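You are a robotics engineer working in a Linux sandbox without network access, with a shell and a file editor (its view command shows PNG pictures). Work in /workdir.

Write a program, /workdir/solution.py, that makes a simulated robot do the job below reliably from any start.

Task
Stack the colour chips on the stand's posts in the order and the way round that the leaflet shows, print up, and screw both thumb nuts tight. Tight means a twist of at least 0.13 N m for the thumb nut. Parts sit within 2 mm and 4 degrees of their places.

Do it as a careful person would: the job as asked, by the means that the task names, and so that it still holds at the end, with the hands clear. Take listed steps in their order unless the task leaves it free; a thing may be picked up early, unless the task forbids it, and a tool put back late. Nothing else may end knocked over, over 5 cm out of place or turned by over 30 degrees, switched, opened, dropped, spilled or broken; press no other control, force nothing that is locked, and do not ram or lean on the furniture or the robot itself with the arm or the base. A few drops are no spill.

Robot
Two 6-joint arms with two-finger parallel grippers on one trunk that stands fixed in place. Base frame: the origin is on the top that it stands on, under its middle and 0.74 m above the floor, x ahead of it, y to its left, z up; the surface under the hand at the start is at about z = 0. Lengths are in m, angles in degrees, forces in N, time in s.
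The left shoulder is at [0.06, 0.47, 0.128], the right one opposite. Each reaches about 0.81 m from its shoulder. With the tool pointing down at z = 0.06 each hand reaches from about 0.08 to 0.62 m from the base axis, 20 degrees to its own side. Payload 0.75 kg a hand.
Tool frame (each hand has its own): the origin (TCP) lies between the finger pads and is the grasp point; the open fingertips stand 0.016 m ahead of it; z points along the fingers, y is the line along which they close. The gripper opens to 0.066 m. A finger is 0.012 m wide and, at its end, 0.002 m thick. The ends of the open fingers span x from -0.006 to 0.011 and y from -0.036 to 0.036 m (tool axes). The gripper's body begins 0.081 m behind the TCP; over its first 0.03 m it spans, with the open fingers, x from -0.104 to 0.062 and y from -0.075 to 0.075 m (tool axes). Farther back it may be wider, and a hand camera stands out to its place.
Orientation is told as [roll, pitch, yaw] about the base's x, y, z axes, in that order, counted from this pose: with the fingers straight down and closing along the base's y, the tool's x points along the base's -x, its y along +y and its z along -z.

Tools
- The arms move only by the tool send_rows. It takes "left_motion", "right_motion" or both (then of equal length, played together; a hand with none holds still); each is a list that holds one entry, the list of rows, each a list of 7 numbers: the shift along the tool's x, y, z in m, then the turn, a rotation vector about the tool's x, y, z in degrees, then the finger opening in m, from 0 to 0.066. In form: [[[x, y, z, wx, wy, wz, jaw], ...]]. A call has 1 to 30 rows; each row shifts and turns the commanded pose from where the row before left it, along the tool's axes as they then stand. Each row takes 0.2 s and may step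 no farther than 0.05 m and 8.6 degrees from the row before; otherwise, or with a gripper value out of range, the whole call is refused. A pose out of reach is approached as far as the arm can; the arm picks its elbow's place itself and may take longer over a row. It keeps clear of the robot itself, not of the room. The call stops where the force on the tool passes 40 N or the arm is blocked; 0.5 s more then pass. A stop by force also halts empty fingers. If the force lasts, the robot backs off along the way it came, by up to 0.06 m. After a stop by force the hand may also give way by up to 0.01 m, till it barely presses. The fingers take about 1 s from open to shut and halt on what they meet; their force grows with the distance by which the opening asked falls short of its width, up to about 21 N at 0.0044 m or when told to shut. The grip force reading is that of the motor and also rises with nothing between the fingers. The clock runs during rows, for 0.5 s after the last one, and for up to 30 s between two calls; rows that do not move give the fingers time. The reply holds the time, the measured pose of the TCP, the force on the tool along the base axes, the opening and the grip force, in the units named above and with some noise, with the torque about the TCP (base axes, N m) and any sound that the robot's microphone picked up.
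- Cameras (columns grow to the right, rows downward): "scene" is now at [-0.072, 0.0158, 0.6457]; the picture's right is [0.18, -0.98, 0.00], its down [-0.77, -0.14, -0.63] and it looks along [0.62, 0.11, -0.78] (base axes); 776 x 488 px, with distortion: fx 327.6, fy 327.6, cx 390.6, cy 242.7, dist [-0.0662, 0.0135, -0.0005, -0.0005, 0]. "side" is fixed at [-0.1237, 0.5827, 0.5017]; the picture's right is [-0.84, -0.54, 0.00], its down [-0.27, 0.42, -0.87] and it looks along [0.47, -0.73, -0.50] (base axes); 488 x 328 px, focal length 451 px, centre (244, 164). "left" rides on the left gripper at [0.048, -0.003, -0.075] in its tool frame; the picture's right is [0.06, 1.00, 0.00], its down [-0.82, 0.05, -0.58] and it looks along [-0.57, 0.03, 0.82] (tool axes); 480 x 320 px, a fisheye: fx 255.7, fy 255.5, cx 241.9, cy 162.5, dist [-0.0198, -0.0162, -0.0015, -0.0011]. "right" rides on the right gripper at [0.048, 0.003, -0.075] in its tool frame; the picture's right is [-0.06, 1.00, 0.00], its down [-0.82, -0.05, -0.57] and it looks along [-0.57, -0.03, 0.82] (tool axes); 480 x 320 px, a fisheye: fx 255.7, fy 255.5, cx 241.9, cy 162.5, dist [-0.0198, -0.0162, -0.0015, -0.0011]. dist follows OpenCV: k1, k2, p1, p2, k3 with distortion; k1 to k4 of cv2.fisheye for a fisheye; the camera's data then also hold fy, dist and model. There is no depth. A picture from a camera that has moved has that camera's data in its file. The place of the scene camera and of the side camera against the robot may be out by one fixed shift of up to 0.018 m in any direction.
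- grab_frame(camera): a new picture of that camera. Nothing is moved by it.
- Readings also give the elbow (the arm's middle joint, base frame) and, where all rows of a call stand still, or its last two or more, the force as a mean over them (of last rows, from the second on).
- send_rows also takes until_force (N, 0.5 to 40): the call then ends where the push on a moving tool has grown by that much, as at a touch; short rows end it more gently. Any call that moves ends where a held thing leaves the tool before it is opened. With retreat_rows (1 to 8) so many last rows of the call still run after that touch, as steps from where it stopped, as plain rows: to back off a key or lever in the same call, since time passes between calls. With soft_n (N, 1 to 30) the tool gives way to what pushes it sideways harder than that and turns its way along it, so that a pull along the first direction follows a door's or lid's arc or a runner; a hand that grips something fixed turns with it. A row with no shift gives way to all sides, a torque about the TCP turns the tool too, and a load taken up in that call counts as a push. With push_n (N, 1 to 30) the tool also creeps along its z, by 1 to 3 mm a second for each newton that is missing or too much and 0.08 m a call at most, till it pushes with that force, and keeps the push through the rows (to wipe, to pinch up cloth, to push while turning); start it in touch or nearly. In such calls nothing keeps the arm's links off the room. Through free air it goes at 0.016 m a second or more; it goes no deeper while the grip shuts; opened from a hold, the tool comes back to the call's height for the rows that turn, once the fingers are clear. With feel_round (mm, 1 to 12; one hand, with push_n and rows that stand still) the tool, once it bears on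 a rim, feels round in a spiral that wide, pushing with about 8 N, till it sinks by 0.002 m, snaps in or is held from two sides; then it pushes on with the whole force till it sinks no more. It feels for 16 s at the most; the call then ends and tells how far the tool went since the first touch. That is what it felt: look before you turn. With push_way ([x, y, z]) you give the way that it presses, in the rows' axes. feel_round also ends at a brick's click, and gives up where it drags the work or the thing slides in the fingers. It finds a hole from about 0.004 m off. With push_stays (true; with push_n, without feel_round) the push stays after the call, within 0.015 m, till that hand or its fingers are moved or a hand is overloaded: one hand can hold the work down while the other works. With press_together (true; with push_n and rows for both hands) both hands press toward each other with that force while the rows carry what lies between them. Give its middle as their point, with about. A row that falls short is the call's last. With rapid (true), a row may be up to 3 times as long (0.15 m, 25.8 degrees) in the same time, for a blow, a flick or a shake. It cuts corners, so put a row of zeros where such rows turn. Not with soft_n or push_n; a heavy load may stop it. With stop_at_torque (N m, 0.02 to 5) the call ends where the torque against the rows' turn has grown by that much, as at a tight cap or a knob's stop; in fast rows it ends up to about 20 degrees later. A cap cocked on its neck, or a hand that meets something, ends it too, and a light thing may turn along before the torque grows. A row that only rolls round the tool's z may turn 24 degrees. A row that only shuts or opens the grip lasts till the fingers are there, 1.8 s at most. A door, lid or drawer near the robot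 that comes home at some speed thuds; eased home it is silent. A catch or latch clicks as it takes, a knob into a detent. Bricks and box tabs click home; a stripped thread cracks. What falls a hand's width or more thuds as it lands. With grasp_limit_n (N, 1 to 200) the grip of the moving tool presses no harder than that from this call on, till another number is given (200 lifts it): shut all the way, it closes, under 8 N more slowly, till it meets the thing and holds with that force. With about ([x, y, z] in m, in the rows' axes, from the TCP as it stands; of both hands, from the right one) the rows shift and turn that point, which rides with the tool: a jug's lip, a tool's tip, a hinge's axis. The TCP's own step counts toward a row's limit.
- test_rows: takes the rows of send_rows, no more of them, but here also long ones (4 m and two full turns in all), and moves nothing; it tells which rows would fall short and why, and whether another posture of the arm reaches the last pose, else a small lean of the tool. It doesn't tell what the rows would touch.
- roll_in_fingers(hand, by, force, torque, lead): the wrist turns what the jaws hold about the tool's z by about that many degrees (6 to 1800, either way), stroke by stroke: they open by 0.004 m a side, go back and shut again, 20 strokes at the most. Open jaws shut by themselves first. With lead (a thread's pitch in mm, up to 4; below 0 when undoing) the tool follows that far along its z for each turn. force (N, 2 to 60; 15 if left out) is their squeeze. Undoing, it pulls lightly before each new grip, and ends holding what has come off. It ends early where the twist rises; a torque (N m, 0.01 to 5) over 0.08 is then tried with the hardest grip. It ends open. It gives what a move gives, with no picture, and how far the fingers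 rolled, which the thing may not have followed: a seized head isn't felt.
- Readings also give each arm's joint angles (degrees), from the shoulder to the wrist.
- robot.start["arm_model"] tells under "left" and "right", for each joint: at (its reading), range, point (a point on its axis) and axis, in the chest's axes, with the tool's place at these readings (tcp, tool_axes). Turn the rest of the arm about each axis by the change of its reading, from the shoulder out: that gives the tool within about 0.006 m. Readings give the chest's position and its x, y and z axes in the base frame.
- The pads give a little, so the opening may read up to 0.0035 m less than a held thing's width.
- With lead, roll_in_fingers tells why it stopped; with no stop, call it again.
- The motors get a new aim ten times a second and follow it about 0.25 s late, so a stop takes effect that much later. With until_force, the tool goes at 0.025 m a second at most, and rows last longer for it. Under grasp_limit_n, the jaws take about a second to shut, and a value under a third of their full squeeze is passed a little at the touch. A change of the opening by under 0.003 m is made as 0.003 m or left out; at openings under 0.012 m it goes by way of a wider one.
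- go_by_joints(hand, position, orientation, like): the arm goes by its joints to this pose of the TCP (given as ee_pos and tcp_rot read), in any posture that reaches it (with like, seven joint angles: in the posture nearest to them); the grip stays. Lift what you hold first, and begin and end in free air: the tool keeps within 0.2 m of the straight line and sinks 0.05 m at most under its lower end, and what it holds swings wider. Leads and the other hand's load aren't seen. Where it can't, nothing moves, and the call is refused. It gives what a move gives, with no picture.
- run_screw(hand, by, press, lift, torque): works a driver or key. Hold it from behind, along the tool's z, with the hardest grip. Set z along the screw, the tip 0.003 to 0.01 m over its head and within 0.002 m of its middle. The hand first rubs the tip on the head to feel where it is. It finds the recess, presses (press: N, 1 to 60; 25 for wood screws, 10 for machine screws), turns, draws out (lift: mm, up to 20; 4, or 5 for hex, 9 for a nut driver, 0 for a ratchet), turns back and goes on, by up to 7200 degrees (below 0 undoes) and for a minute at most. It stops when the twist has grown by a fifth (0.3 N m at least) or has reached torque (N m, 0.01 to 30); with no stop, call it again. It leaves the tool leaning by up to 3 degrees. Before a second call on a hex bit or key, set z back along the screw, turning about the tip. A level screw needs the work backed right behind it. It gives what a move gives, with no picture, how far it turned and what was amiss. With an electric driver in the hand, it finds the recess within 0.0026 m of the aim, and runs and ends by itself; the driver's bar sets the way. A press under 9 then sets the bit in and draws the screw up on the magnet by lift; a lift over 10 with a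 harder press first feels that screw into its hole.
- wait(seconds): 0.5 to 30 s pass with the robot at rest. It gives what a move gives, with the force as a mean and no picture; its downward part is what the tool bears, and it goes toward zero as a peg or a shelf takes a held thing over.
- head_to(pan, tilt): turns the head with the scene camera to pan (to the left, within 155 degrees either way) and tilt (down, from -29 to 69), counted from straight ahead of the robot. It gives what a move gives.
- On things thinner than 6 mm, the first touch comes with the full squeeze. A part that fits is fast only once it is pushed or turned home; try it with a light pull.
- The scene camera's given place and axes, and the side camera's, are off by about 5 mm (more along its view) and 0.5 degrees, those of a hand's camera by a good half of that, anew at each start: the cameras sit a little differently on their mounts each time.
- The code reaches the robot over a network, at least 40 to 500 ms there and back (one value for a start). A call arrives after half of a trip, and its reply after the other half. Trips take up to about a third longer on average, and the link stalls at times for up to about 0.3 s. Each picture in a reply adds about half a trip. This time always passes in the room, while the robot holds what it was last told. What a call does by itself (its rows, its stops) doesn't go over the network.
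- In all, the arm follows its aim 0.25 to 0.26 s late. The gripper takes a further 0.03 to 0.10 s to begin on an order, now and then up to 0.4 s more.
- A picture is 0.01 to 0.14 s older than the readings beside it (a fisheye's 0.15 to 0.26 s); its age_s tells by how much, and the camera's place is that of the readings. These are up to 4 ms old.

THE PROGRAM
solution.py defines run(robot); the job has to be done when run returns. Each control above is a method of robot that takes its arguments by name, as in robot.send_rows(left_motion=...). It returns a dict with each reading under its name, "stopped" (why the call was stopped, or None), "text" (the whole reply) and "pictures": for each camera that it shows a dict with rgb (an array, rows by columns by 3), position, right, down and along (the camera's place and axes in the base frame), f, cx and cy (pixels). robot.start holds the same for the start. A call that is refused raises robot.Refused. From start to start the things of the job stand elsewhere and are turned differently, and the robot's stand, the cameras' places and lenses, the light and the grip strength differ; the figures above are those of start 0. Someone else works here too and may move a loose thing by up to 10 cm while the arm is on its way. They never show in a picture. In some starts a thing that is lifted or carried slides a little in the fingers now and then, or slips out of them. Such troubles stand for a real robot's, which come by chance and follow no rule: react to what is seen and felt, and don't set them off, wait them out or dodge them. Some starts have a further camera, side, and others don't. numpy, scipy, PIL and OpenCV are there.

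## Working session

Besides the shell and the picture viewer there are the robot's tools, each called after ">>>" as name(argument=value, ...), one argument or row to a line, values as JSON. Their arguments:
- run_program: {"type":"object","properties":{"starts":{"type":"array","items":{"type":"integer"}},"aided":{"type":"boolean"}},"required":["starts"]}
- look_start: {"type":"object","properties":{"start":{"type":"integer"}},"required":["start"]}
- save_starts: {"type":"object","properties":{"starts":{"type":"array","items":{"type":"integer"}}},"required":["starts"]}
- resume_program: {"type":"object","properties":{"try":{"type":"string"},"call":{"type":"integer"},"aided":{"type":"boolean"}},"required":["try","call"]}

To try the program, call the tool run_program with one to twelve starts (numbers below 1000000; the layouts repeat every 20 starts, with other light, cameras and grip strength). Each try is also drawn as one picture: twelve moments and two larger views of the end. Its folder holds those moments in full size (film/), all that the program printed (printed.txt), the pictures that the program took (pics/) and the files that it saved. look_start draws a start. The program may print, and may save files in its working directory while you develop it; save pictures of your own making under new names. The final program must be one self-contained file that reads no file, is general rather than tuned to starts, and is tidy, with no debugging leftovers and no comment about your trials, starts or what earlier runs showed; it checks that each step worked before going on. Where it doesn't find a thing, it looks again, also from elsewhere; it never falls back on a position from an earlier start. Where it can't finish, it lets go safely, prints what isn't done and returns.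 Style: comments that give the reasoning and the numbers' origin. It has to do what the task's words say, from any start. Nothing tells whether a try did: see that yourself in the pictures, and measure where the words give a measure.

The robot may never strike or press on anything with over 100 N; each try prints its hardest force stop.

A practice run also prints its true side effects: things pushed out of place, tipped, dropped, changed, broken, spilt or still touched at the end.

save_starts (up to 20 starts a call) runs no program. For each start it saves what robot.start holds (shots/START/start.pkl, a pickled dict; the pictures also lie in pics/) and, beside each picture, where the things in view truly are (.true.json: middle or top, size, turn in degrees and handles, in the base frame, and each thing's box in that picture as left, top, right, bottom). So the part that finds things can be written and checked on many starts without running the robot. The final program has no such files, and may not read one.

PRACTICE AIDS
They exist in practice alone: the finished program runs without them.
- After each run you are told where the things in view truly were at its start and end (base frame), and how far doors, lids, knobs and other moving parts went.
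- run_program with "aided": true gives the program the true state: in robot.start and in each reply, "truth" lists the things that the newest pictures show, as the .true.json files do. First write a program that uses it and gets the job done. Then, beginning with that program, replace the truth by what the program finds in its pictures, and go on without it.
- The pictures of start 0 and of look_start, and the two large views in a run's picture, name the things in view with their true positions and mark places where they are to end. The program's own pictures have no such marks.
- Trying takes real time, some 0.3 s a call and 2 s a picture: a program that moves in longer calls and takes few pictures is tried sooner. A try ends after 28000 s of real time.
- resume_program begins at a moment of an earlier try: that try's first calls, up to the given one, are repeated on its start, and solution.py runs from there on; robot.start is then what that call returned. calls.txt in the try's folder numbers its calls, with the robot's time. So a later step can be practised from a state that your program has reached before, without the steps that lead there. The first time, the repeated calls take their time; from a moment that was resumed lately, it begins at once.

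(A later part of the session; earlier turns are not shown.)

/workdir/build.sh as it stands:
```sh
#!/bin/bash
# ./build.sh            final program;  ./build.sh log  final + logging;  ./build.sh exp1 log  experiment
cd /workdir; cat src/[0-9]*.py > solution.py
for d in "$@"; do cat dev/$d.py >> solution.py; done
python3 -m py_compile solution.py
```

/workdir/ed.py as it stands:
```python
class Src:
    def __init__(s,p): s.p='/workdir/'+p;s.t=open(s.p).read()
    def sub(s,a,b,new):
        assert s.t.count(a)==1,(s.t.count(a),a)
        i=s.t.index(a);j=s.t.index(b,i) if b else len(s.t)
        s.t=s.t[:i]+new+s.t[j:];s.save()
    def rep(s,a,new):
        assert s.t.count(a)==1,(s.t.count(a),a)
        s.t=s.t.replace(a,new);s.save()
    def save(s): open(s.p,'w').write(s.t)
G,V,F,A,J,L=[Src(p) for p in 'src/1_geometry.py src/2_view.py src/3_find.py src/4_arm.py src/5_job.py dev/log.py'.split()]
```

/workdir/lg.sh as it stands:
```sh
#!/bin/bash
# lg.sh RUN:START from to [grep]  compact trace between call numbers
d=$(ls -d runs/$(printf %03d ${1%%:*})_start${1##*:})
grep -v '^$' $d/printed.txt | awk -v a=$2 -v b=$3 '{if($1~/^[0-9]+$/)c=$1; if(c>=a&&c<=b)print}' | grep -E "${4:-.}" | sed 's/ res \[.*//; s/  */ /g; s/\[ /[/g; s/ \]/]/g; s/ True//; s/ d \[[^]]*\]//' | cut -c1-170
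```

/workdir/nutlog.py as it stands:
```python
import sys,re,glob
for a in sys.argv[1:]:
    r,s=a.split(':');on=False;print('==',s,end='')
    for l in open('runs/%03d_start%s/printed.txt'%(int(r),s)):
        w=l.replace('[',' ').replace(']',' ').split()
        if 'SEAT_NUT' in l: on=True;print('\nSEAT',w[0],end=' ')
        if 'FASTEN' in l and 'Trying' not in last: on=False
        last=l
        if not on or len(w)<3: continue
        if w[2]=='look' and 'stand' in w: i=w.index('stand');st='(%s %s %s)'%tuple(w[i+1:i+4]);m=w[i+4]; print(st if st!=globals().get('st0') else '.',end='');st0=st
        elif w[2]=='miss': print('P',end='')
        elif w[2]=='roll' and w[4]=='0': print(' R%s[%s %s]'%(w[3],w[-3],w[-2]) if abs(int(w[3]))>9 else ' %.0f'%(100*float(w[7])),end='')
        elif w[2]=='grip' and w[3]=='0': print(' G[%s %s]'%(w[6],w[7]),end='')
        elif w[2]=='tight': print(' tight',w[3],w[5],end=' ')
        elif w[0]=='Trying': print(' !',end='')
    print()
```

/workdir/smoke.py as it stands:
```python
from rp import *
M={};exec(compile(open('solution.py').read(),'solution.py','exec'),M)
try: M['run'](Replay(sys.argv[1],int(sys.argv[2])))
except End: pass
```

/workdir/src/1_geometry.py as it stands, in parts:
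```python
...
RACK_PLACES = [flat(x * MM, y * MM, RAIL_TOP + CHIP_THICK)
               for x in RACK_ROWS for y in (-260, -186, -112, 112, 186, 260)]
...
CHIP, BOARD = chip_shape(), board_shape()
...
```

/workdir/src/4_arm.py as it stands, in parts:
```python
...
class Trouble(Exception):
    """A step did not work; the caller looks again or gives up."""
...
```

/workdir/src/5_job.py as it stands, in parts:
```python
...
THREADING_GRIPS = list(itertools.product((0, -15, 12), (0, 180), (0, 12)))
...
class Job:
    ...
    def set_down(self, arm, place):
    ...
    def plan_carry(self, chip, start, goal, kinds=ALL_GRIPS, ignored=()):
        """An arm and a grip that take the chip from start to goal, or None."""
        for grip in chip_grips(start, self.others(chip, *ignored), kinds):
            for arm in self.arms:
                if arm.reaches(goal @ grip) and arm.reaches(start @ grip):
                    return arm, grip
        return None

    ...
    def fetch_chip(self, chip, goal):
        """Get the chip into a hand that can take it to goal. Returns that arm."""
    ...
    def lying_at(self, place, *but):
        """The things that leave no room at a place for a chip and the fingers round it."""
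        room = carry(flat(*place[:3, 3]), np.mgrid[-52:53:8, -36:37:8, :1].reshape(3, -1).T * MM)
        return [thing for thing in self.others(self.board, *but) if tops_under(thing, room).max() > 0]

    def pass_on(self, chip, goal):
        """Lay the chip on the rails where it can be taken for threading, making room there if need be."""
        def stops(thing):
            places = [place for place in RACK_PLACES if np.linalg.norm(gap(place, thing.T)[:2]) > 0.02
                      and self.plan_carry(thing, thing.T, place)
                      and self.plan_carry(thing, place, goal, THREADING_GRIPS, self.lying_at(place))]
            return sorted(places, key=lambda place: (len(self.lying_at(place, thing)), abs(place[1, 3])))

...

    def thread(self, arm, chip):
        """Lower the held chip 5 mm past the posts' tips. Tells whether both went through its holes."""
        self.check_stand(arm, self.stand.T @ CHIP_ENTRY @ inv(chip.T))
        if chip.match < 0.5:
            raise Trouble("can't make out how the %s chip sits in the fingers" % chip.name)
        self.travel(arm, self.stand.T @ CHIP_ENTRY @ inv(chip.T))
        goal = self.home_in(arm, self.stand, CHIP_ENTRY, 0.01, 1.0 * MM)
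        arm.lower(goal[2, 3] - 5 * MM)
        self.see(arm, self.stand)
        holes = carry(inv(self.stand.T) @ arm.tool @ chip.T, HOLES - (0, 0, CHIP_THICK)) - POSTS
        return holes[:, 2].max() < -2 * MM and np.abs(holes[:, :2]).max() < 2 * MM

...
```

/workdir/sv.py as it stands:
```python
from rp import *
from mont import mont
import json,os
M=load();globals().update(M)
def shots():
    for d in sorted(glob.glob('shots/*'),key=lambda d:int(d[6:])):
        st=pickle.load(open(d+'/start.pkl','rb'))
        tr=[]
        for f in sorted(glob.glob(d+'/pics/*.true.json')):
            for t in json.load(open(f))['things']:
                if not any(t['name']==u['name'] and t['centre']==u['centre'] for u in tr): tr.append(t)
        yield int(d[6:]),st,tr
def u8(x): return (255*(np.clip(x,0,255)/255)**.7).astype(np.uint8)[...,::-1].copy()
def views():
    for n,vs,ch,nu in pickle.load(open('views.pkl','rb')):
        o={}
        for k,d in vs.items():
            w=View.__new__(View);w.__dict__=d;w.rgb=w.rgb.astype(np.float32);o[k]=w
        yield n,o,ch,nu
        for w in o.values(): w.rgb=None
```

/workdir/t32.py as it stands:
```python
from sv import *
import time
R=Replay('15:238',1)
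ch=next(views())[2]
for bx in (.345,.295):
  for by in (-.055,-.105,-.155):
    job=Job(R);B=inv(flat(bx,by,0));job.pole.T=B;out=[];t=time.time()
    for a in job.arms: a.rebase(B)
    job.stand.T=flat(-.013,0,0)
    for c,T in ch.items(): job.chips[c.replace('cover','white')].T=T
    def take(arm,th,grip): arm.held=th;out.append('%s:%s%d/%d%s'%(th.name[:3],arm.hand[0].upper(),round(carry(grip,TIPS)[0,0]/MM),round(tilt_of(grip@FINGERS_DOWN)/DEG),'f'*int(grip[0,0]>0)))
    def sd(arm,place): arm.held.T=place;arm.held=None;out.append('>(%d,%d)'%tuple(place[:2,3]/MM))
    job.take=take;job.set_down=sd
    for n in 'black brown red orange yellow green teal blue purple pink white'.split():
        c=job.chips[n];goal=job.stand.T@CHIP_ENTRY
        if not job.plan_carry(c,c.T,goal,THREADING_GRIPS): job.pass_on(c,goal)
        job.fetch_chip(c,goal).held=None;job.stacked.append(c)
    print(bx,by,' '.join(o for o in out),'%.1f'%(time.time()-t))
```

```bash
cd /workdir && python3 - <<'EOF'
from ed import *
J.sub("        def stops(thing):","    def thread",'''        def stop_for(thing):
            for place in sorted(RACK_PLACES, key=lambda place: (len(self.lying_at(place, thing)), abs(place[1, 3]))):
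                if (self.plan_carry(thing, place, goal, THREADING_GRIPS, self.lying_at(place))
                        and self.plan_carry(thing, thing.T, place)):
                    return place
            return None

        place = stop_for(chip)
        if place is not None:
            for other in self.lying_at(place, chip):
                spare = stop_for(other) if other.shape is CHIP else None
                if spare is None or self.lying_at(spare, other):
                    raise Trouble("no room to pass the %s chip on" % chip.name)
                self.set_down(self.fetch_chip(other, spare), spare)
            self.set_down(self.fetch_chip(chip, place), place)

''')
J.rep("def stop_for(thing):","def stop_for(thing, taken=None):")
J.rep("                if (self.plan_carry(thing, place, goal, THREADING_GRIPS, self.lying_at(place))\n","                if (place is not taken and self.plan_carry(thing, place, goal, THREADING_GRIPS, self.lying_at(place))\n")
J.rep("stop_for(other) if","stop_for(other, place) if")
EOF
./build.sh log; python3 t32.py | cut -c1-100,200-
```

```text
0.345 -0.055 ora:R0/12 >(63,-186) bla:L0/0 >(-65,112) bla:R0/12 bro:R0/0 red:R0/0 ora:R0/0 yel:R0/0 in:R0/12 whi:L0/0 >(-65,112) whi:R0/12 5.3
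0.345 -0.105 ora:R0/0 >(63,-186) bla:L0/0 >(-65,112) bla:R0/0 bro:R0/0 red:R0/0 ora:R0/0 yel:R0/0 grin:R0/0 whi:R-15/12 4.9
0.345 -0.155 bla:R-15/20 >(63,-186) bla:R0/0 bro:R0/0 red:R0/0 ora:R0/0 yel:R0/0 gre:L0/0 >(-65,112)
0.295 -0.055 bla:L0/12 bro:R0/0 red:R0/0 ora:R0/0 yel:R0/0 gre:L0/12 tea:L0/12 blu:R0/0 pur:R0/0 pin
0.295 -0.105 ora:R0/0 >(63,-186) bla:L0/0 >(-65,112) bla:R0/0 bro:R0/0 red:R0/0 ora:R0/0 yel:R0/0 gr
0.295 -0.155 bla:R0/12 bro:R0/0 red:R0/0 ora:R0/0 yel:R0/0 gre:L0/0 >(-65,112) gre:R0/0 tea:R0/0 blu
```

```bash
cd /workdir && ./build.sh log && python3 smoke.py 15:238 24 | grep -v '^$' | tail -4 | cut -c1-150
```

```text
  19    38 STACK black
  19    38 PASS_ON black [-9.1  0.2 77.2 -0.  -0.   0.1]
  19    38 TAKE right orange [ -1.    0.    9.1   0.  168.    0. ]
DIVERGED at 21 grab_frame send_rows
```

>>> run_program(
  starts=[301,322,343,364,385,406,427,448,469,490,513,536],
)

```text
start 301: the program ran to its end; ended at 1278 s after 559 calls; force stops 0; side effects: none; picture: runs/016_start301/film.png
truly, at the start (base frame, m): black chip middle [0.408, 0.131, 0.018], turned -90.0 degrees; brown chip middle [0.28, -0.167, 0.018], turned -90.0 degrees; red chip middle [0.408, -0.315, 0.018], turned -90.0 degrees; orange chip middle [0.28, 0.057, 0.018], turned -90.0 degrees; yellow chip middle [0.28, -0.315, 0.018], turned -90.0 degrees; green chip middle [0.408, 0.205, 0.018], turned -90.0 degrees; teal chip middle [0.28, 0.131, 0.018], turned -90.0 degrees; blue chip middle [0.408, -0.167, 0.018], turned -90.0 degrees; purple chip middle [0.28, -0.241, 0.018], turned -90.0 degrees; pink chip middle [0.28, 0.205, 0.018], turned -90.0 degrees; cover chip middle [0.408, 0.057, 0.018], turned -90.0 degrees; thumb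 nut middle [0.097, -0.093, 0.007], turned -140.0 degrees; thumb nut middle [0.141, -0.163, 0.007], turned -13.0 degrees; chip stand middle [0.332, -0.055, 0.041], turned -90.0 degrees; kit board middle [0.345, -0.055, 0.008], turned -90.0 degrees; colour chip leaflet middle [0.618, -0.081, 0.133], turned -89.0 degrees
truly, at the end (base frame, m): black chip middle [0.337, -0.056, 0.032], turned -89.0 degrees; brown chip middle [0.336, -0.056, 0.035], turned -90.0 degrees; red chip middle [0.336, -0.056, 0.038], turned -89.0 degrees; orange chip middle [0.337, -0.056, 0.041], turned -89.0 degrees; yellow chip middle [0.336, -0.056, 0.044], turned -90.0 degrees; green chip middle [0.337, -0.056, 0.047], turned -89.0 degrees; teal chip middle [0.337, -0.057, 0.051], turned -89.0 degrees; blue chip middle [0.336, -0.057, 0.054], turned -89.0 degrees; purple chip middle [0.337, -0.056, 0.057], turned -89.0 degrees; pink chip middle [0.337, -0.056, 0.06], turned -89.0 degrees; cover chip middle [0.337, -0.057, 0.063], turned -89.0 degrees; thumb nut middle [0.306, -0.057, 0.072], turned -141.0 degrees; thumb nut middle [0.374, -0.056, 0.072], turned -21.0 degrees; teal t-shirt middle [0.447, 0.468, 0.044], its own corners (two of the hem, then the upper outer ends) [[0.353, 0.46, 0.004], [0.457, 0.487, 0.002], [0.366, 0.339, 0.012], [0.378, 0.528, 0.001]], the middle of its top edge [0.557, 0.436, 0.004], 12% lying open; chip stand middle [0.333, -0.056, 0.041], turned -89.0 degrees

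start 322: the program ran to its end; ended at 457 s after 225 calls; force stops 0; side effects: none; picture: runs/016_start322/film.png
truly, at the start (base frame, m): black chip middle [0.408, 0.081, 0.018], turned -90.0 degrees; brown chip middle [0.28, -0.217, 0.018], turned -90.0 degrees; red chip middle [0.408, -0.365, 0.018], turned -90.0 degrees; orange chip middle [0.28, 0.007, 0.018], turned -90.0 degrees; yellow chip middle [0.28, -0.365, 0.018], turned -90.0 degrees; green chip middle [0.408, 0.155, 0.018], turned -90.0 degrees; teal chip middle [0.28, 0.081, 0.018], turned -90.0 degrees; blue chip middle [0.408, -0.217, 0.018], turned -90.0 degrees; purple chip middle [0.28, -0.291, 0.018], turned -90.0 degrees; pink chip middle [0.28, 0.155, 0.018], turned -90.0 degrees; cover chip middle [0.408, 0.007, 0.018], turned -90.0 degrees; thumb nut middle [0.154, -0.076, 0.007], turned 104.0 degrees; thumb nut middle [0.15, -0.14, 0.007], turned 59.0 degrees; chip stand middle [0.332, -0.105, 0.041], turned -90.0 degrees; kit board middle [0.345, -0.105, 0.008], turned -90.0 degrees; colour chip leaflet middle [0.609, -0.094, 0.133], turned -92.0 degrees
truly, at the end (base frame, m): black chip middle [0.28, 0.002, 0.018], turned -91.0 degrees; brown chip middle [0.28, -0.217, 0.018], turned -90.0 degrees; red chip middle [0.408, -0.365, 0.018], turned -90.0 degrees; orange chip middle [0.408, -0.293, 0.018], turned -92.0 degrees; yellow chip middle [0.28, -0.365, 0.018], turned -90.0 degrees; green chip middle [0.408, 0.155, 0.018], turned -90.0 degrees; teal chip middle [0.28, 0.081, 0.018], turned -90.0 degrees; blue chip middle [0.408, -0.217, 0.018], turned -90.0 degrees; purple chip middle [0.28, -0.291, 0.018], turned -90.0 degrees; pink chip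 middle [0.28, 0.155, 0.018], turned -90.0 degrees; cover chip middle [0.408, 0.007, 0.018], turned -90.0 degrees; thumb nut middle [0.154, -0.076, 0.007], turned 104.0 degrees; thumb nut middle [0.15, -0.14, 0.007], turned 59.0 degrees; teal t-shirt middle [0.447, 0.418, 0.044], its own corners (two of the hem, then the upper outer ends) [[0.353, 0.41, 0.004], [0.457, 0.437, 0.002], [0.366, 0.289, 0.012], [0.378, 0.478, 0.001]], the middle of its top edge [0.557, 0.386, 0.004], 12% lying open; chip stand middle [0.332, -0.105, 0.041], turned -90.0 degrees; kit board middle [0.345, -0.105, 0.008], turned -90.0 degrees

start 343: the program ran to its end; ended at 1029 s after 531 calls; force stops 0; side effects: none; picture: runs/016_start343/film.png
truly, at the start (base frame, m): black chip middle [0.408, 0.131, 0.018], turned -90.0 degrees; brown chip middle [0.28, -0.167, 0.018], turned -90.0 degrees; red chip middle [0.408, -0.315, 0.018], turned -90.0 degrees; orange chip middle [0.28, 0.057, 0.018], turned -90.0 degrees; yellow chip middle [0.28, -0.315, 0.018], turned -90.0 degrees; green chip middle [0.408, 0.205, 0.018], turned -90.0 degrees; teal chip middle [0.28, 0.131, 0.018], turned -90.0 degrees; blue chip middle [0.408, -0.167, 0.018], turned -90.0 degrees; purple chip middle [0.28, -0.241, 0.018], turned -90.0 degrees; pink chip middle [0.28, 0.205, 0.018], turned -90.0 degrees; cover chip middle [0.408, 0.057, 0.018], turned -90.0 degrees; thumb nut middle [0.144, -0.054, 0.007], turned -68.0 degrees; thumb nut middle [0.14, -0.109, 0.007], turned -94.0 degrees; chip stand middle [0.332, -0.055, 0.041], turned -90.0 degrees; kit board middle [0.345, -0.055, 0.008], turned -90.0 degrees; colour chip leaflet middle [0.618, -0.033, 0.133], turned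 -90.0 degrees
truly, at the end (base frame, m): black chip middle [0.336, -0.056, 0.032], turned -89.0 degrees; brown chip middle [0.336, -0.056, 0.035], turned -89.0 degrees; red chip middle [0.337, -0.056, 0.038], turned -89.0 degrees; orange chip middle [0.336, -0.055, 0.041], turned -90.0 degrees; yellow chip middle [0.337, -0.055, 0.044], turned -89.0 degrees; green chip middle [0.337, -0.055, 0.047], turned -89.0 degrees; teal chip middle [0.336, -0.056, 0.051], turned -90.0 degrees; blue chip middle [0.336, -0.056, 0.054], turned -90.0 degrees; purple chip middle [0.336, -0.055, 0.057], turned -89.0 degrees; pink chip middle [0.336, -0.055, 0.06], turned -90.0 degrees; cover chip middle [0.336, -0.056, 0.063], turned -89.0 degrees; thumb nut middle [0.373, -0.055, 0.072], turned -79.0 degrees; thumb nut middle [0.305, -0.056, 0.072], turned -105.0 degrees; teal t-shirt middle [0.447, 0.468, 0.044], its own corners (two of the hem, then the upper outer ends) [[0.353, 0.46, 0.004], [0.457, 0.487, 0.002], [0.366, 0.339, 0.012], [0.378, 0.528, 0.001]], the middle of its top edge [0.557, 0.436, 0.004], 12% lying open; chip stand middle [0.332, -0.056, 0.041], turned -89.0 degrees; kit board middle [0.345, -0.054, 0.008], turned -90.0 degrees

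start 364: the program ran to its end; ended at 1084 s after 536 calls; force stops 0; side effects: none; picture: runs/016_start364/film.png
truly, at the start (base frame, m): black chip middle [0.408, 0.131, 0.018], turned -90.0 degrees; brown chip middle [0.28, -0.167, 0.018], turned -90.0 degrees; red chip middle [0.408, -0.315, 0.018], turned -90.0 degrees; orange chip middle [0.28, 0.057, 0.018], turned -90.0 degrees; yellow chip middle [0.28, -0.315, 0.018], turned -90.0 degrees; green chip middle [0.408, 0.205, 0.018], turned -90.0 degrees; teal chip middle [0.28, 0.131, 0.018], turned -90.0 degrees; blue chip middle [0.408, -0.167, 0.018], turned -90.0 degrees; purple chip middle [0.28, -0.241, 0.018], turned -90.0 degrees; pink chip middle [0.28, 0.205, 0.018], turned -90.0 degrees; cover chip middle [0.408, 0.057, 0.018], turned -90.0 degrees; thumb nut middle [0.101, -0.1, 0.007], turned -141.0 degrees; thumb nut middle [0.195, -0.267, 0.01], turned -106.0 degrees; chip stand middle [0.332, -0.055, 0.041], turned -90.0 degrees; kit board middle [0.345, -0.055, 0.008], turned -90.0 degrees; colour chip leaflet middle [0.605, 0.007, 0.133], turned -88.0 degrees
truly, at the end (base frame, m): black chip middle [0.336, -0.054, 0.032], turned -90.0 degrees; brown chip middle [0.335, -0.054, 0.035], turned -90.0 degrees; red chip middle [0.336, -0.054, 0.038], turned -90.0 degrees; orange chip middle [0.337, -0.053, 0.041], turned -91.0 degrees; yellow chip middle [0.337, -0.054, 0.044], turned -91.0 degrees; green chip middle [0.336, -0.053, 0.047], turned -91.0 degrees; teal chip middle [0.336, -0.054, 0.051], turned -91.0 degrees; blue chip middle [0.336, -0.054, 0.054], turned -91.0 degrees; purple chip middle [0.336, -0.053, 0.057], turned -91.0 degrees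; pink chip middle [0.336, -0.053, 0.06], turned -91.0 degrees; cover chip middle [0.336, -0.054, 0.063], turned -91.0 degrees; thumb nut middle [0.373, -0.054, 0.072], turned -145.0 degrees; thumb nut middle [0.305, -0.053, 0.072], turned -118.0 degrees; teal t-shirt middle [0.447, 0.468, 0.044], its own corners (two of the hem, then the upper outer ends) [[0.353, 0.46, 0.004], [0.457, 0.487, 0.002], [0.366, 0.339, 0.012], [0.378, 0.528, 0.001]], the middle of its top edge [0.557, 0.436, 0.004], 12% lying open; chip stand middle [0.332, -0.053, 0.041], turned -91.0 degrees

start 385: the program ran to its end; ended at 911 s after 478 calls; force stops 0; side effects: none; picture: runs/016_start385/film.png
truly, at the start (base frame, m): black chip middle [0.408, 0.031, 0.018], turned -90.0 degrees; brown chip middle [0.28, -0.267, 0.018], turned -90.0 degrees; red chip middle [0.408, -0.415, 0.018], turned -90.0 degrees; orange chip middle [0.28, -0.043, 0.018], turned -90.0 degrees; yellow chip middle [0.28, -0.415, 0.018], turned -90.0 degrees; green chip middle [0.408, 0.105, 0.018], turned -90.0 degrees; teal chip middle [0.28, 0.031, 0.018], turned -90.0 degrees; blue chip middle [0.408, -0.267, 0.018], turned -90.0 degrees; purple chip middle [0.28, -0.341, 0.018], turned -90.0 degrees; pink chip middle [0.28, 0.105, 0.018], turned -90.0 degrees; cover chip middle [0.408, -0.043, 0.018], turned -90.0 degrees; thumb nut middle [0.108, -0.272, 0.007], turned -32.0 degrees; thumb nut middle [0.133, -0.106, 0.007], turned 28.0 degrees; chip stand middle [0.332, -0.155, 0.041], turned -90.0 degrees; kit board middle [0.345, -0.155, 0.008], turned -90.0 degrees; colour chip leaflet middle [0.611, -0.148, 0.133], turned -91.0 degrees
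truly, at the end (base frame, m): black chip middle [0.333, -0.156, 0.032], turned -93.0 degrees; brown chip middle [0.334, -0.156, 0.035], turned -93.0 degrees; red chip middle [0.334, -0.156, 0.038], turned -93.0 degrees; orange chip middle [0.333, -0.156, 0.041], turned -93.0 degrees; yellow chip middle [0.334, -0.156, 0.044], turned -93.0 degrees; green chip middle [0.333, -0.156, 0.047], turned -93.0 degrees; teal chip middle [0.333, -0.156, 0.051], turned -93.0 degrees; blue chip middle [0.334, -0.156, 0.054], turned -93.0 degrees; purple chip middle [0.333, -0.156, 0.057], turned -93.0 degrees; pink chip middle [0.333, -0.156, 0.06], turned -93.0 degrees; cover chip middle [0.334, -0.155, 0.063], turned -93.0 degrees; thumb nut middle [0.303, -0.154, 0.072], turned -41.0 degrees; thumb nut middle [0.371, -0.158, 0.072], turned 1.0 degrees; teal t-shirt middle [0.447, 0.368, 0.044], its own corners (two of the hem, then the upper outer ends) [[0.353, 0.36, 0.004], [0.457, 0.387, 0.002], [0.366, 0.239, 0.012], [0.378, 0.428, 0.001]], the middle of its top edge [0.557, 0.336, 0.004], 12% lying open; chip stand middle [0.33, -0.156, 0.041], turned -93.0 degrees; kit board middle [0.345, -0.154, 0.008], turned -90.0 degrees

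start 406: the program ran to its end; ended at 954 s after 465 calls; force stops 0; side effects: none; picture: runs/016_start406/film.png
truly, at the start (base frame, m): black chip middle [0.408, 0.031, 0.018], turned -90.0 degrees; brown chip middle [0.28, -0.267, 0.018], turned -90.0 degrees; red chip middle [0.408, -0.415, 0.018], turned -90.0 degrees; orange chip middle [0.28, -0.043, 0.018], turned -90.0 degrees; yellow chip middle [0.28, -0.415, 0.018], turned -90.0 degrees; green chip middle [0.408, 0.105, 0.018], turned -90.0 degrees; teal chip middle [0.28, 0.031, 0.018], turned -90.0 degrees; blue chip middle [0.408, -0.267, 0.018], turned -90.0 degrees; purple chip middle [0.28, -0.341, 0.018], turned -90.0 degrees; pink chip middle [0.28, 0.105, 0.018], turned -90.0 degrees; cover chip middle [0.408, -0.043, 0.018], turned -90.0 degrees; thumb nut middle [0.16, -0.249, 0.007], turned -60.0 degrees; thumb nut middle [0.213, -0.176, 0.015], turned 58.0 degrees; chip stand middle [0.332, -0.155, 0.041], turned -90.0 degrees; kit board middle [0.345, -0.155, 0.008], turned -90.0 degrees; colour chip leaflet middle [0.621, -0.146, 0.133], turned -90.0 degrees
truly, at the end (base frame, m): black chip middle [0.337, -0.154, 0.032], turned -90.0 degrees; brown chip middle [0.336, -0.154, 0.035], turned -90.0 degrees; red chip middle [0.337, -0.154, 0.038], turned -90.0 degrees; orange chip middle [0.337, -0.154, 0.041], turned -90.0 degrees; yellow chip middle [0.337, -0.155, 0.044], turned -90.0 degrees; green chip middle [0.337, -0.155, 0.047], turned -90.0 degrees; teal chip middle [0.336, -0.155, 0.051], turned -90.0 degrees; blue chip middle [0.336, -0.154, 0.054], turned -90.0 degrees; purple chip middle [0.336, -0.155, 0.057], turned -90.0 degrees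; pink chip middle [0.336, -0.155, 0.06], turned -90.0 degrees; cover chip middle [0.337, -0.155, 0.063], turned -90.0 degrees; thumb nut middle [0.306, -0.155, 0.072], turned -60.0 degrees; thumb nut middle [0.374, -0.155, 0.072], turned 46.0 degrees; teal t-shirt middle [0.447, 0.368, 0.044], its own corners (two of the hem, then the upper outer ends) [[0.353, 0.359, 0.004], [0.457, 0.387, 0.002], [0.366, 0.239, 0.012], [0.378, 0.427, 0.001]], the middle of its top edge [0.557, 0.335, 0.004], 12% lying open; chip stand middle [0.333, -0.155, 0.041], turned -90.0 degrees; kit board middle [0.345, -0.154, 0.008], turned -90.0 degrees

start 427: the program ran to its end; ended at 879 s after 422 calls; force stops 0; side effects: none; picture: runs/016_start427/film.png
truly, at the start (base frame, m): black chip middle [0.358, 0.131, 0.018], turned -90.0 degrees; brown chip middle [0.23, -0.167, 0.018], turned -90.0 degrees; red chip middle [0.358, -0.315, 0.018], turned -90.0 degrees; orange chip middle [0.23, 0.057, 0.018], turned -90.0 degrees; yellow chip middle [0.23, -0.315, 0.018], turned -90.0 degrees; green chip middle [0.358, 0.205, 0.018], turned -90.0 degrees; teal chip middle [0.23, 0.131, 0.018], turned -90.0 degrees; blue chip middle [0.358, -0.167, 0.018], turned -90.0 degrees; purple chip middle [0.23, -0.241, 0.018], turned -90.0 degrees; pink chip middle [0.23, 0.205, 0.018], turned -90.0 degrees; cover chip middle [0.358, 0.057, 0.018], turned -90.0 degrees; thumb nut middle [0.083, -0.089, 0.007], turned -55.0 degrees; thumb nut middle [0.129, -0.261, 0.007], turned -28.0 degrees; chip stand middle [0.282, -0.055, 0.041], turned -90.0 degrees; kit board middle [0.295, -0.055, 0.008], turned -90.0 degrees; colour chip leaflet middle [0.561, -0.085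, 0.133], turned -91.0 degrees
truly, at the end (base frame, m): black chip middle [0.287, -0.059, 0.032], turned -94.0 degrees; brown chip middle [0.286, -0.059, 0.035], turned -94.0 degrees; red chip middle [0.287, -0.059, 0.038], turned -94.0 degrees; orange chip middle [0.286, -0.059, 0.041], turned -93.0 degrees; yellow chip middle [0.287, -0.06, 0.044], turned -93.0 degrees; green chip middle [0.287, -0.059, 0.047], turned -94.0 degrees; teal chip middle [0.286, -0.059, 0.051], turned -94.0 degrees; blue chip middle [0.287, -0.06, 0.054], turned -94.0 degrees; purple chip middle [0.286, -0.06, 0.057], turned -94.0 degrees; pink chip middle [0.286, -0.058, 0.06], turned -94.0 degrees; cover chip middle [0.286, -0.059, 0.063], turned -94.0 degrees; thumb nut middle [0.323, -0.061, 0.072], turned -28.0 degrees; thumb nut middle [0.256, -0.057, 0.072], turned -34.0 degrees; teal t-shirt middle [0.397, 0.468, 0.044], its own corners (two of the hem, then the upper outer ends) [[0.303, 0.459, 0.004], [0.407, 0.487, 0.002], [0.316, 0.339, 0.012], [0.328, 0.528, 0.001]], the middle of its top edge [0.507, 0.436, 0.004], 12% lying open; chip stand middle [0.283, -0.059, 0.041], turned -94.0 degrees; kit board middle [0.295, -0.054, 0.008], turned -90.0 degrees

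start 448: the program ran to its end; ended at 1052 s after 515 calls; force stops 0; side effects: none; picture: runs/016_start448/film.png
truly, at the start (base frame, m): black chip middle [0.408, 0.131, 0.018], turned -90.0 degrees; brown chip middle [0.28, -0.167, 0.018], turned -90.0 degrees; red chip middle [0.408, -0.315, 0.018], turned -90.0 degrees; orange chip middle [0.28, 0.057, 0.018], turned -90.0 degrees; yellow chip middle [0.28, -0.315, 0.018], turned -90.0 degrees; green chip middle [0.408, 0.205, 0.018], turned -90.0 degrees; teal chip middle [0.28, 0.131, 0.018], turned -90.0 degrees; blue chip middle [0.408, -0.167, 0.018], turned -90.0 degrees; purple chip middle [0.28, -0.241, 0.018], turned -90.0 degrees; pink chip middle [0.28, 0.205, 0.018], turned -90.0 degrees; cover chip middle [0.408, 0.057, 0.018], turned -90.0 degrees; thumb nut middle [0.112, -0.021, 0.007], turned 48.0 degrees; thumb nut middle [0.146, -0.11, 0.007], turned -44.0 degrees; chip stand middle [0.332, -0.055, 0.041], turned -90.0 degrees; kit board middle [0.345, -0.055, 0.008], turned -90.0 degrees; colour chip leaflet middle [0.607, -0.021, 0.133], turned -89.0 degrees
truly, at the end (base frame, m): black chip middle [0.337, -0.056, 0.032], turned -92.0 degrees; brown chip middle [0.336, -0.057, 0.035], turned -92.0 degrees; red chip middle [0.336, -0.057, 0.038], turned -92.0 degrees; orange chip middle [0.337, -0.056, 0.041], turned -92.0 degrees; yellow chip middle [0.337, -0.057, 0.044], turned -92.0 degrees; green chip middle [0.336, -0.056, 0.047], turned -92.0 degrees; teal chip middle [0.336, -0.057, 0.051], turned -92.0 degrees; blue chip middle [0.336, -0.057, 0.054], turned -92.0 degrees; purple chip middle [0.336, -0.057, 0.057], turned -92.0 degrees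; pink chip middle [0.336, -0.057, 0.06], turned -92.0 degrees; cover chip middle [0.336, -0.057, 0.063], turned -92.0 degrees; thumb nut middle [0.305, -0.056, 0.072], turned 36.0 degrees; thumb nut middle [0.373, -0.058, 0.072], turned -49.0 degrees; teal t-shirt middle [0.447, 0.468, 0.044], its own corners (two of the hem, then the upper outer ends) [[0.353, 0.459, 0.004], [0.457, 0.487, 0.002], [0.366, 0.339, 0.012], [0.378, 0.527, 0.001]], the middle of its top edge [0.557, 0.435, 0.004], 12% lying open; chip stand middle [0.332, -0.057, 0.041], turned -92.0 degrees

start 469: the program ran to its end; ended at 1320 s after 638 calls; force stops 0; side effects: none; picture: runs/016_start469/film.png
truly, at the start (base frame, m): black chip middle [0.408, 0.131, 0.018], turned -90.0 degrees; brown chip middle [0.28, -0.167, 0.018], turned -90.0 degrees; red chip middle [0.408, -0.315, 0.018], turned -90.0 degrees; orange chip middle [0.28, 0.057, 0.018], turned -90.0 degrees; yellow chip middle [0.28, -0.315, 0.018], turned -90.0 degrees; green chip middle [0.408, 0.205, 0.018], turned -90.0 degrees; teal chip middle [0.28, 0.131, 0.018], turned -90.0 degrees; blue chip middle [0.408, -0.167, 0.018], turned -90.0 degrees; purple chip middle [0.28, -0.241, 0.018], turned -90.0 degrees; pink chip middle [0.28, 0.205, 0.018], turned -90.0 degrees; cover chip middle [0.408, 0.057, 0.018], turned -90.0 degrees; thumb nut middle [0.142, -0.004, 0.007], turned 116.0 degrees; thumb nut middle [0.152, -0.158, 0.007], turned -43.0 degrees; chip stand middle [0.332, -0.055, 0.041], turned -90.0 degrees; kit board middle [0.345, -0.055, 0.008], turned -90.0 degrees; colour chip leaflet middle [0.609, -0.078, 0.133], turned -93.0 degrees
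truly, at the end (base frame, m): black chip middle [0.336, -0.055, 0.032], turned -92.0 degrees; brown chip middle [0.336, -0.054, 0.035], turned -92.0 degrees; red chip middle [0.336, -0.054, 0.038], turned -92.0 degrees; orange chip middle [0.336, -0.055, 0.041], turned -92.0 degrees; yellow chip middle [0.336, -0.054, 0.044], turned -92.0 degrees; green chip middle [0.336, -0.054, 0.047], turned -92.0 degrees; teal chip middle [0.336, -0.054, 0.051], turned -92.0 degrees; blue chip middle [0.336, -0.054, 0.054], turned -92.0 degrees; purple chip middle [0.336, -0.054, 0.057], turned -92.0 degrees; pink chip middle [0.336, -0.054, 0.06], turned -92.0 degrees; cover chip middle [0.336, -0.054, 0.063], turned -92.0 degrees; thumb nut middle [0.373, -0.055, 0.072], turned 131.0 degrees; thumb nut middle [0.305, -0.053, 0.072], turned -57.0 degrees; teal t-shirt middle [0.447, 0.468, 0.044], its own corners (two of the hem, then the upper outer ends) [[0.353, 0.46, 0.004], [0.457, 0.487, 0.002], [0.366, 0.339, 0.012], [0.378, 0.528, 0.001]], the middle of its top edge [0.557, 0.436, 0.004], 12% lying open

start 490: the program ran to its end; ended at 1139 s after 526 calls; force stops 0; side effects: none; picture: runs/016_start490/film.png
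truly, at the start (base frame, m): black chip middle [0.408, 0.081, 0.018], turned -90.0 degrees; brown chip middle [0.28, -0.217, 0.018], turned -90.0 degrees; red chip middle [0.408, -0.365, 0.018], turned -90.0 degrees; orange chip middle [0.28, 0.007, 0.018], turned -90.0 degrees; yellow chip middle [0.28, -0.365, 0.018], turned -90.0 degrees; green chip middle [0.408, 0.155, 0.018], turned -90.0 degrees; teal chip middle [0.28, 0.081, 0.018], turned -90.0 degrees; blue chip middle [0.408, -0.217, 0.018], turned -90.0 degrees; purple chip middle [0.28, -0.291, 0.018], turned -90.0 degrees; pink chip middle [0.28, 0.155, 0.018], turned -90.0 degrees; cover chip middle [0.408, 0.007, 0.018], turned -90.0 degrees; thumb nut middle [0.152, -0.073, 0.007], turned -115.0 degrees; thumb nut middle [0.127, -0.173, 0.007], turned 63.0 degrees; chip stand middle [0.332, -0.105, 0.041], turned -90.0 degrees; kit board middle [0.345, -0.105, 0.008], turned -90.0 degrees; colour chip leaflet middle [0.614, 0.013, 0.133], turned -89.0 degrees
truly, at the end (base frame, m): black chip middle [0.335, -0.108, 0.032], turned -91.0 degrees; brown chip middle [0.336, -0.109, 0.035], turned -91.0 degrees; red chip middle [0.337, -0.108, 0.038], turned -91.0 degrees; orange chip middle [0.335, -0.108, 0.041], turned -91.0 degrees; yellow chip middle [0.336, -0.108, 0.044], turned -91.0 degrees; green chip middle [0.335, -0.109, 0.047], turned -91.0 degrees; teal chip middle [0.336, -0.108, 0.051], turned -91.0 degrees; blue chip middle [0.335, -0.109, 0.054], turned -91.0 degrees; purple chip middle [0.336, -0.109, 0.057], turned -91.0 degrees; pink chip middle [0.336, -0.109, 0.06], turned -91.0 degrees; cover chip middle [0.336, -0.109, 0.063], turned -91.0 degrees; thumb nut middle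 [0.373, -0.109, 0.072], turned -121.0 degrees; thumb nut middle [0.305, -0.108, 0.072], turned 73.0 degrees; teal t-shirt middle [0.447, 0.418, 0.044], its own corners (two of the hem, then the upper outer ends) [[0.353, 0.41, 0.004], [0.457, 0.437, 0.002], [0.366, 0.289, 0.012], [0.378, 0.478, 0.001]], the middle of its top edge [0.557, 0.386, 0.004], 12% lying open; chip stand middle [0.332, -0.109, 0.041], turned -91.0 degrees; kit board middle [0.345, -0.105, 0.008], turned -90.0 degrees

start 513: the program ran to its end; ended at 1099 s after 526 calls; force stops 0; side effects: none; picture: runs/016_start513/film.png
truly, at the start (base frame, m): black chip middle [0.408, 0.131, 0.018], turned -90.0 degrees; brown chip middle [0.28, -0.167, 0.018], turned -90.0 degrees; red chip middle [0.408, -0.315, 0.018], turned -90.0 degrees; orange chip middle [0.28, 0.057, 0.018], turned -90.0 degrees; yellow chip middle [0.28, -0.315, 0.018], turned -90.0 degrees; green chip middle [0.408, 0.205, 0.018], turned -90.0 degrees; teal chip middle [0.28, 0.131, 0.018], turned -90.0 degrees; blue chip middle [0.408, -0.167, 0.018], turned -90.0 degrees; purple chip middle [0.28, -0.241, 0.018], turned -90.0 degrees; pink chip middle [0.28, 0.205, 0.018], turned -90.0 degrees; cover chip middle [0.408, 0.057, 0.018], turned -90.0 degrees; thumb nut middle [0.139, -0.067, 0.007], turned -119.0 degrees; thumb nut middle [0.158, -0.148, 0.007], turned 148.0 degrees; chip stand middle [0.332, -0.055, 0.041], turned -90.0 degrees; kit board middle [0.345, -0.055, 0.008], turned -90.0 degrees; colour chip leaflet middle [0.611, -0.01, 0.133], turned -90.0 degrees
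truly, at the end (base frame, m): black chip middle [0.338, -0.054, 0.032], turned -90.0 degrees; brown chip middle [0.337, -0.055, 0.035], turned -89.0 degrees; red chip middle [0.338, -0.054, 0.038], turned -89.0 degrees; orange chip middle [0.338, -0.054, 0.041], turned -89.0 degrees; yellow chip middle [0.338, -0.054, 0.044], turned -89.0 degrees; green chip middle [0.337, -0.054, 0.047], turned -89.0 degrees; teal chip middle [0.337, -0.054, 0.051], turned -90.0 degrees; blue chip middle [0.338, -0.054, 0.054], turned -89.0 degrees; purple chip middle [0.337, -0.054, 0.057], turned -89.0 degrees; pink chip middle [0.338, -0.054, 0.06], turned -89.0 degrees; cover chip middle [0.338, -0.055, 0.063], turned -89.0 degrees; thumb nut middle [0.375, -0.054, 0.072], turned -127.0 degrees; thumb nut middle [0.307, -0.055, 0.072], turned 140.0 degrees; teal t-shirt middle [0.447, 0.468, 0.044], its own corners (two of the hem, then the upper outer ends) [[0.353, 0.46, 0.004], [0.457, 0.487, 0.002], [0.366, 0.339, 0.012], [0.378, 0.528, 0.001]], the middle of its top edge [0.557, 0.436, 0.004], 12% lying open; chip stand middle [0.334, -0.055, 0.041], turned -89.0 degrees

start 536: the program ran to its end; ended at 1122 s after 569 calls; force stops 0; side effects: none; picture: runs/016_start536/film.png
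truly, at the start (base frame, m): black chip middle [0.408, 0.131, 0.018], turned -90.0 degrees; brown chip middle [0.28, -0.167, 0.018], turned -90.0 degrees; red chip middle [0.408, -0.315, 0.018], turned -90.0 degrees; orange chip middle [0.28, 0.057, 0.018], turned -90.0 degrees; yellow chip middle [0.28, -0.315, 0.018], turned -90.0 degrees; green chip middle [0.408, 0.205, 0.018], turned -90.0 degrees; teal chip middle [0.28, 0.131, 0.018], turned -90.0 degrees; blue chip middle [0.408, -0.167, 0.018], turned -90.0 degrees; purple chip middle [0.28, -0.241, 0.018], turned -90.0 degrees; pink chip middle [0.28, 0.205, 0.018], turned -90.0 degrees; cover chip middle [0.408, 0.057, 0.018], turned -90.0 degrees; thumb nut middle [0.111, -0.141, 0.007], turned -131.0 degrees; thumb nut middle [0.167, -0.04, 0.007], turned -46.0 degrees; chip stand middle [0.332, -0.055, 0.041], turned -90.0 degrees; kit board middle [0.345, -0.055, 0.008], turned -90.0 degrees; colour chip leaflet middle [0.604, -0.022, 0.133], turned -90.0 degrees
truly, at the end (base frame, m): black chip middle [0.337, -0.055, 0.032], turned -90.0 degrees; brown chip middle [0.337, -0.054, 0.035], turned -90.0 degrees; red chip middle [0.337, -0.054, 0.038], turned -90.0 degrees; orange chip middle [0.337, -0.055, 0.041], turned -90.0 degrees; yellow chip middle [0.337, -0.054, 0.044], turned -90.0 degrees; green chip middle [0.337, -0.054, 0.047], turned -90.0 degrees; teal chip middle [0.337, -0.054, 0.051], turned -90.0 degrees; blue chip middle [0.337, -0.055, 0.054], turned -90.0 degrees; purple chip middle [0.337, -0.055, 0.057], turned -89.0 degrees; pink chip middle [0.337, -0.055, 0.06], turned -89.0 degrees; cover chip middle [0.337, -0.055, 0.063], turned -90.0 degrees; thumb nut middle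 [0.306, -0.055, 0.072], turned -141.0 degrees; thumb nut middle [0.374, -0.055, 0.072], turned -54.0 degrees; teal t-shirt middle [0.447, 0.468, 0.044], its own corners (two of the hem, then the upper outer ends) [[0.353, 0.46, 0.004], [0.457, 0.487, 0.002], [0.366, 0.339, 0.012], [0.378, 0.528, 0.001]], the middle of its top edge [0.557, 0.436, 0.004], 12% lying open
```

```bash
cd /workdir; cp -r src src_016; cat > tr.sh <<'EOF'
#!/bin/bash
for d in runs/$(printf %03d $1)_*; do echo "== ${d##*start}"; awk '$1~/^[0-9]+$/{c=$1} /Trying|Giving|While|Not done|Traceback|Error|SOUND/{print "  ",c,substr($0,1,120)}' $d/printed.txt; done
EOF
chmod +x tr.sh; ./tr.sh 16; ./lg.sh 16:322 36 85 | cut -c1-165
```

```text
== 301
   465 Trying again: the nut is no longer where it was
== 322
   62 Trying again: can't make out how the black chip sits in the fingers
   84 Trying again: can't make out how the black chip sits in the fingers
   106 Trying again: can't make out how the black chip sits in the fingers
   128 Trying again: can't make out how the black chip sits in the fingers
   150 Trying again: can't make out how the black chip sits in the fingers
   172 Trying again: can't make out how the black chip sits in the fingers
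   194 Trying again: can't make out how the black chip sits in the fingers
   216 Giving up: can't make out how the black chip sits in the fingers
   223 Not done: the black chip is not stacked; the blue chip is not stacked; the brown chip is not stacked; the green chip is 
== 343
== 364
== 385
== 406
== 427
== 448
   424 Trying again: the nut is no longer where it was
== 469
   368 Trying again: the right hand: stopped in row 8 (right hand): the torque grew by the amount asked; the commanded pose is 
   404 Trying again: the right hand: stopped in row 3 (right hand): the torque grew by the amount asked; the commanded pose is 
   451 Trying again: the nut binds before it is down
== 490
== 513
== 536
 36 76 grip 0.058 0.058 tool [65.5 -182.1 27.7 1.1 0.5 -0.2]
 37 78 TAKE left black [2.4 0. 9. 0. 180. 0.]
 40 84 look l 0.92 tool [64.3 184.5 114.1 0.2 -0. -0.2] stand [-13.1 0.6 0.1] 1.00
 42 89 look l 0.89 tool [66.4 184.2 49.9 -1.5 -1.3 -0.1] stand [-13.1 0.6 0.1] 1.00
 42 89 miss 1.4
 43 92 lower -3.6 F [-9.6, 10.1, 0.1]
 43 92 miss 1.0
 44 94 grip 0 0.0409 tool [64.1 185.7 25.8 0.2 0.5 0.]
 45 96 SET_DOWN left [-65. 112. 19.2 0. 0. 0.]
 47 98 look l 0.97 tool [-65.1 110.6 110.2 0.7 0.4 -0.2] stand [-13.1 0.6 0.1] 1.00 held [-1. 0.2 -7.1 -0.5 -0.6 -0.1] 0.94
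 49 104 look l 1.00 tool [-62.4 109.1 41.9 -0.9 -0.3 0.1] stand [-13.1 0.6 0.1] 1.00 held [-1.1 0.2 -6.9 -0.4 -0.8 -0.1] 0.88
 49 104 miss 0.3
 50 107 lower -0.3 F [-5.5, 9.6, 2.7]
 50 107 LET_GO left
 51 109 grip 0.058 0.058 tool [-63.4 111.3 25.8 0.8 0.6 0.]
 52 111 TAKE right black [2.4 0. 9. 0. 180. 0.]
 55 118 look r 0.90 tool [-61.8 110.3 114.3 -0.7 -0.3 -0.2] stand [-13.1 0.5 0.1] 1.00
 57 124 look r 0.90 tool [-59.1 115.6 53.2 2.4 -1.4 0.1] stand [-13.1 0.5 0.1] 1.00
 57 124 miss 1.5
 58 127 lower -1.9 F [-2.3, -5.3, 1.8]
 58 127 miss 1.4
 59 128 grip 0 0.0412 tool [-61. 110.6 26.6 -0.5 -0.1 0.1]
 60 131 CHECK_STAND right [-5.3 0.5 84.6 -0.1 179.9 0.]
 62 133 look r 0.92 tool [-12.8 -68.5 116.9 0.4 -0.1 -30.3] stand [-13.1 0.8 0.1] 1.00 held [-3.8 0. -7.5 0. 0.1 0.] 0.18
Trying again: can't make out how the black chip sits in the fingers
 63 135 grip 0 0.0412 tool [-13.7 -69.2 117.1 0.2 0. -30.4]
 63 135 SET_DOWN right [-65. 112. 19.2 0. 0. 0.]
 65 137 look r 0.92 tool [-62.6 111.1 113.1 -0.8 -0. 0.2] stand [-13.2 0.7 0.2] 1.00 held [-3.8 0. -7.5 0. 0.1 0.] 0.23
 67 144 look r 0.93 tool [-59.1 114.2 43.3 1.5 -1.1 -0.] stand [-13.2 0.7 0.2] 1.00 held [-3.8 0. -7.5 0. 0.1 0.] 0.17
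 67 144 miss 1.0
 68 147 lower -0.0 F [-4.3, -9.9, 2.8]
 68 147 LET_GO right
 69 148 grip 0.058 0.0582 tool [-60.6 110.6 26.7 -0.3 -0.3 0.]
 70 150 SCENE_VIEWS
 73 155 STUDY_CHIP black
 75 160 look r 0.90 tool [-65.4 103.8 112.9 -0.6 -0.1 -0.3] stand [-13.2 0.7 0.2] 1.00
 75 160 STACK black
 75 160 TAKE right black [2.4 0. 9. 0. 180. 0.]
 77 162 look r 0.92 tool [-61.4 105.5 110.3 0.6 0.2 -2.8] stand [-13.2 0.6 0.2] 1.00
 79 167 look r 0.87 tool [-60.1 109. 44.6 3. -2. -2.9] stand [-13.2 0.6 0.2] 1.00
 79 167 miss 0.2
 80 170 lower -1.1 F [-3.7, -6.4, 1.2]
 80 170 miss 0.4
 81 172 grip 0 0.0412 tool [-61.3 105.8 25.7 1. -1.1 -2.9]
 82 174 CHECK_STAND right [-6.7 0.6 85.1 -0.2 178.8 0.]
 84 176 look r 0.91 tool [-11.8 -71.2 114. -0.1 -1.4 -30.1] stand [-13.2 0.9 0.1] 0.96 held [-2.6 0. -7.9 0. 1.2 0.] 0.24
Trying again: can't make out how the black chip sits in the fingers
 85 179 grip 0 0.0412 tool [-12.3 -71. 112.8 0.1 -1.2 -30.1]
 85 179 SET_DOWN right [-65. 112. 19.2 0. 0. 0.]
```

```bash
cd /workdir && python3 show.py 16:322 1.3 62 67 84 47 16:301 465 16:448 424 && echo ok; ./lg.sh 16:301 455 470 | cut -c1-150; ./lg.sh 16:448 418 430 | cut -c1-150; python3 nutlog.py 16:469 | sed 's/([^)]*)//g'
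```

```text
ok
 457 1057 look r 0.96 tool [-123.9 -183.5 114.3 0.3 -0.1 50.] stand [-13.4 0.4 0.7] 1.00
 459 1062 look r 0.96 tool [-124.5 -32.6 114.4 -0.4 -0.2 -50.] stand [-13.4 0.3 0.7] 0.89
 461 1066 look r 0.93 tool [-211.1 -107.5 116.4 0.4 -0.1 -0.] stand [-13.4 0.3 0.7] 1.00
 461 1066 nut [-204.2 -107.7 7. 0. 0. 0.] [(1.5, 7.0, 0), (4.3, 9.7, 35), (4.4, 7.0, 180), (4.7, 9.7, 35)]
 461 1066 TAKE right nut [2.4 0. 11.5 0. 180. 0.]
 463 1067 look r 0.96 tool [-201.7 -108.7 114.8 -0.4 -0.2 0.] stand [-13.4 0.3 0.7] 1.00
 465 1074 look r 0.98 tool [-199.3 -102.9 41.3 3.9 -1.3 0.] stand [-13.4 0.3 0.7] 1.00
Trying again: the nut is no longer where it was
 466 1077 FASTEN 1
 466 1077 FIND_NUT right
 466 1077 SCENE_VIEWS
 418 864 look r 0.96 tool [-119.3 19.4 114.5 -0.4 0.1 -50.1] stand [-14. 0.6 0.3] 1.00
 420 867 look r 0.96 tool [-203.4 -53.4 115.9 0.3 -0.5 0.3] stand [-14. 0.5 0.3] 1.00
 420 867 nut [-198.2 -54.6 7. 0. 0. 0.] [(0.5, 7.0, 0), (3.6, 9.7, 35), (3.8, 9.7, 35), (4.1, 9.7, 35)]
 420 867 TAKE right nut [2.4 0. 11.5 0. 180. 0.]
 422 869 look r 0.95 tool [-195.9 -55.2 115. -0.2 0.1 0.] stand [-14. 0.5 0.3] 1.00
 424 874 look r 0.89 tool [-193.1 -47.8 41.9 3.4 -1.3 0.1] stand [-14. 0.5 0.3] 0.98
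Trying again: the nut is no longer where it was
 425 877 FASTEN 1
 425 877 FIND_NUT right
 425 877 SCENE_VIEWS
 430 885 look r 0.99 tool [-165.2 -96.4 114.9 0.1 0.1 49.7] stand [-14. 0.5 0.3] 1.00
== 469
SEAT 350 PP R102[-39.8 -3.2].P.P ! G[-40.6 -1.3]
SEAT 570 PP R108[27.9 -0.9]. R270[27.7 -0.1] R270[27.7 0.1] R271[27.7 -0.8] R270[28. -0.9] R271[28.1 -1.6] R271[28.1 -1.2] R270[28.3 -1.2] R109[27.2 -1.6]..P G[29.5 1.] 13 16 19 17 18 20 22 24 22 26 26 27 34 tight True -28 
```

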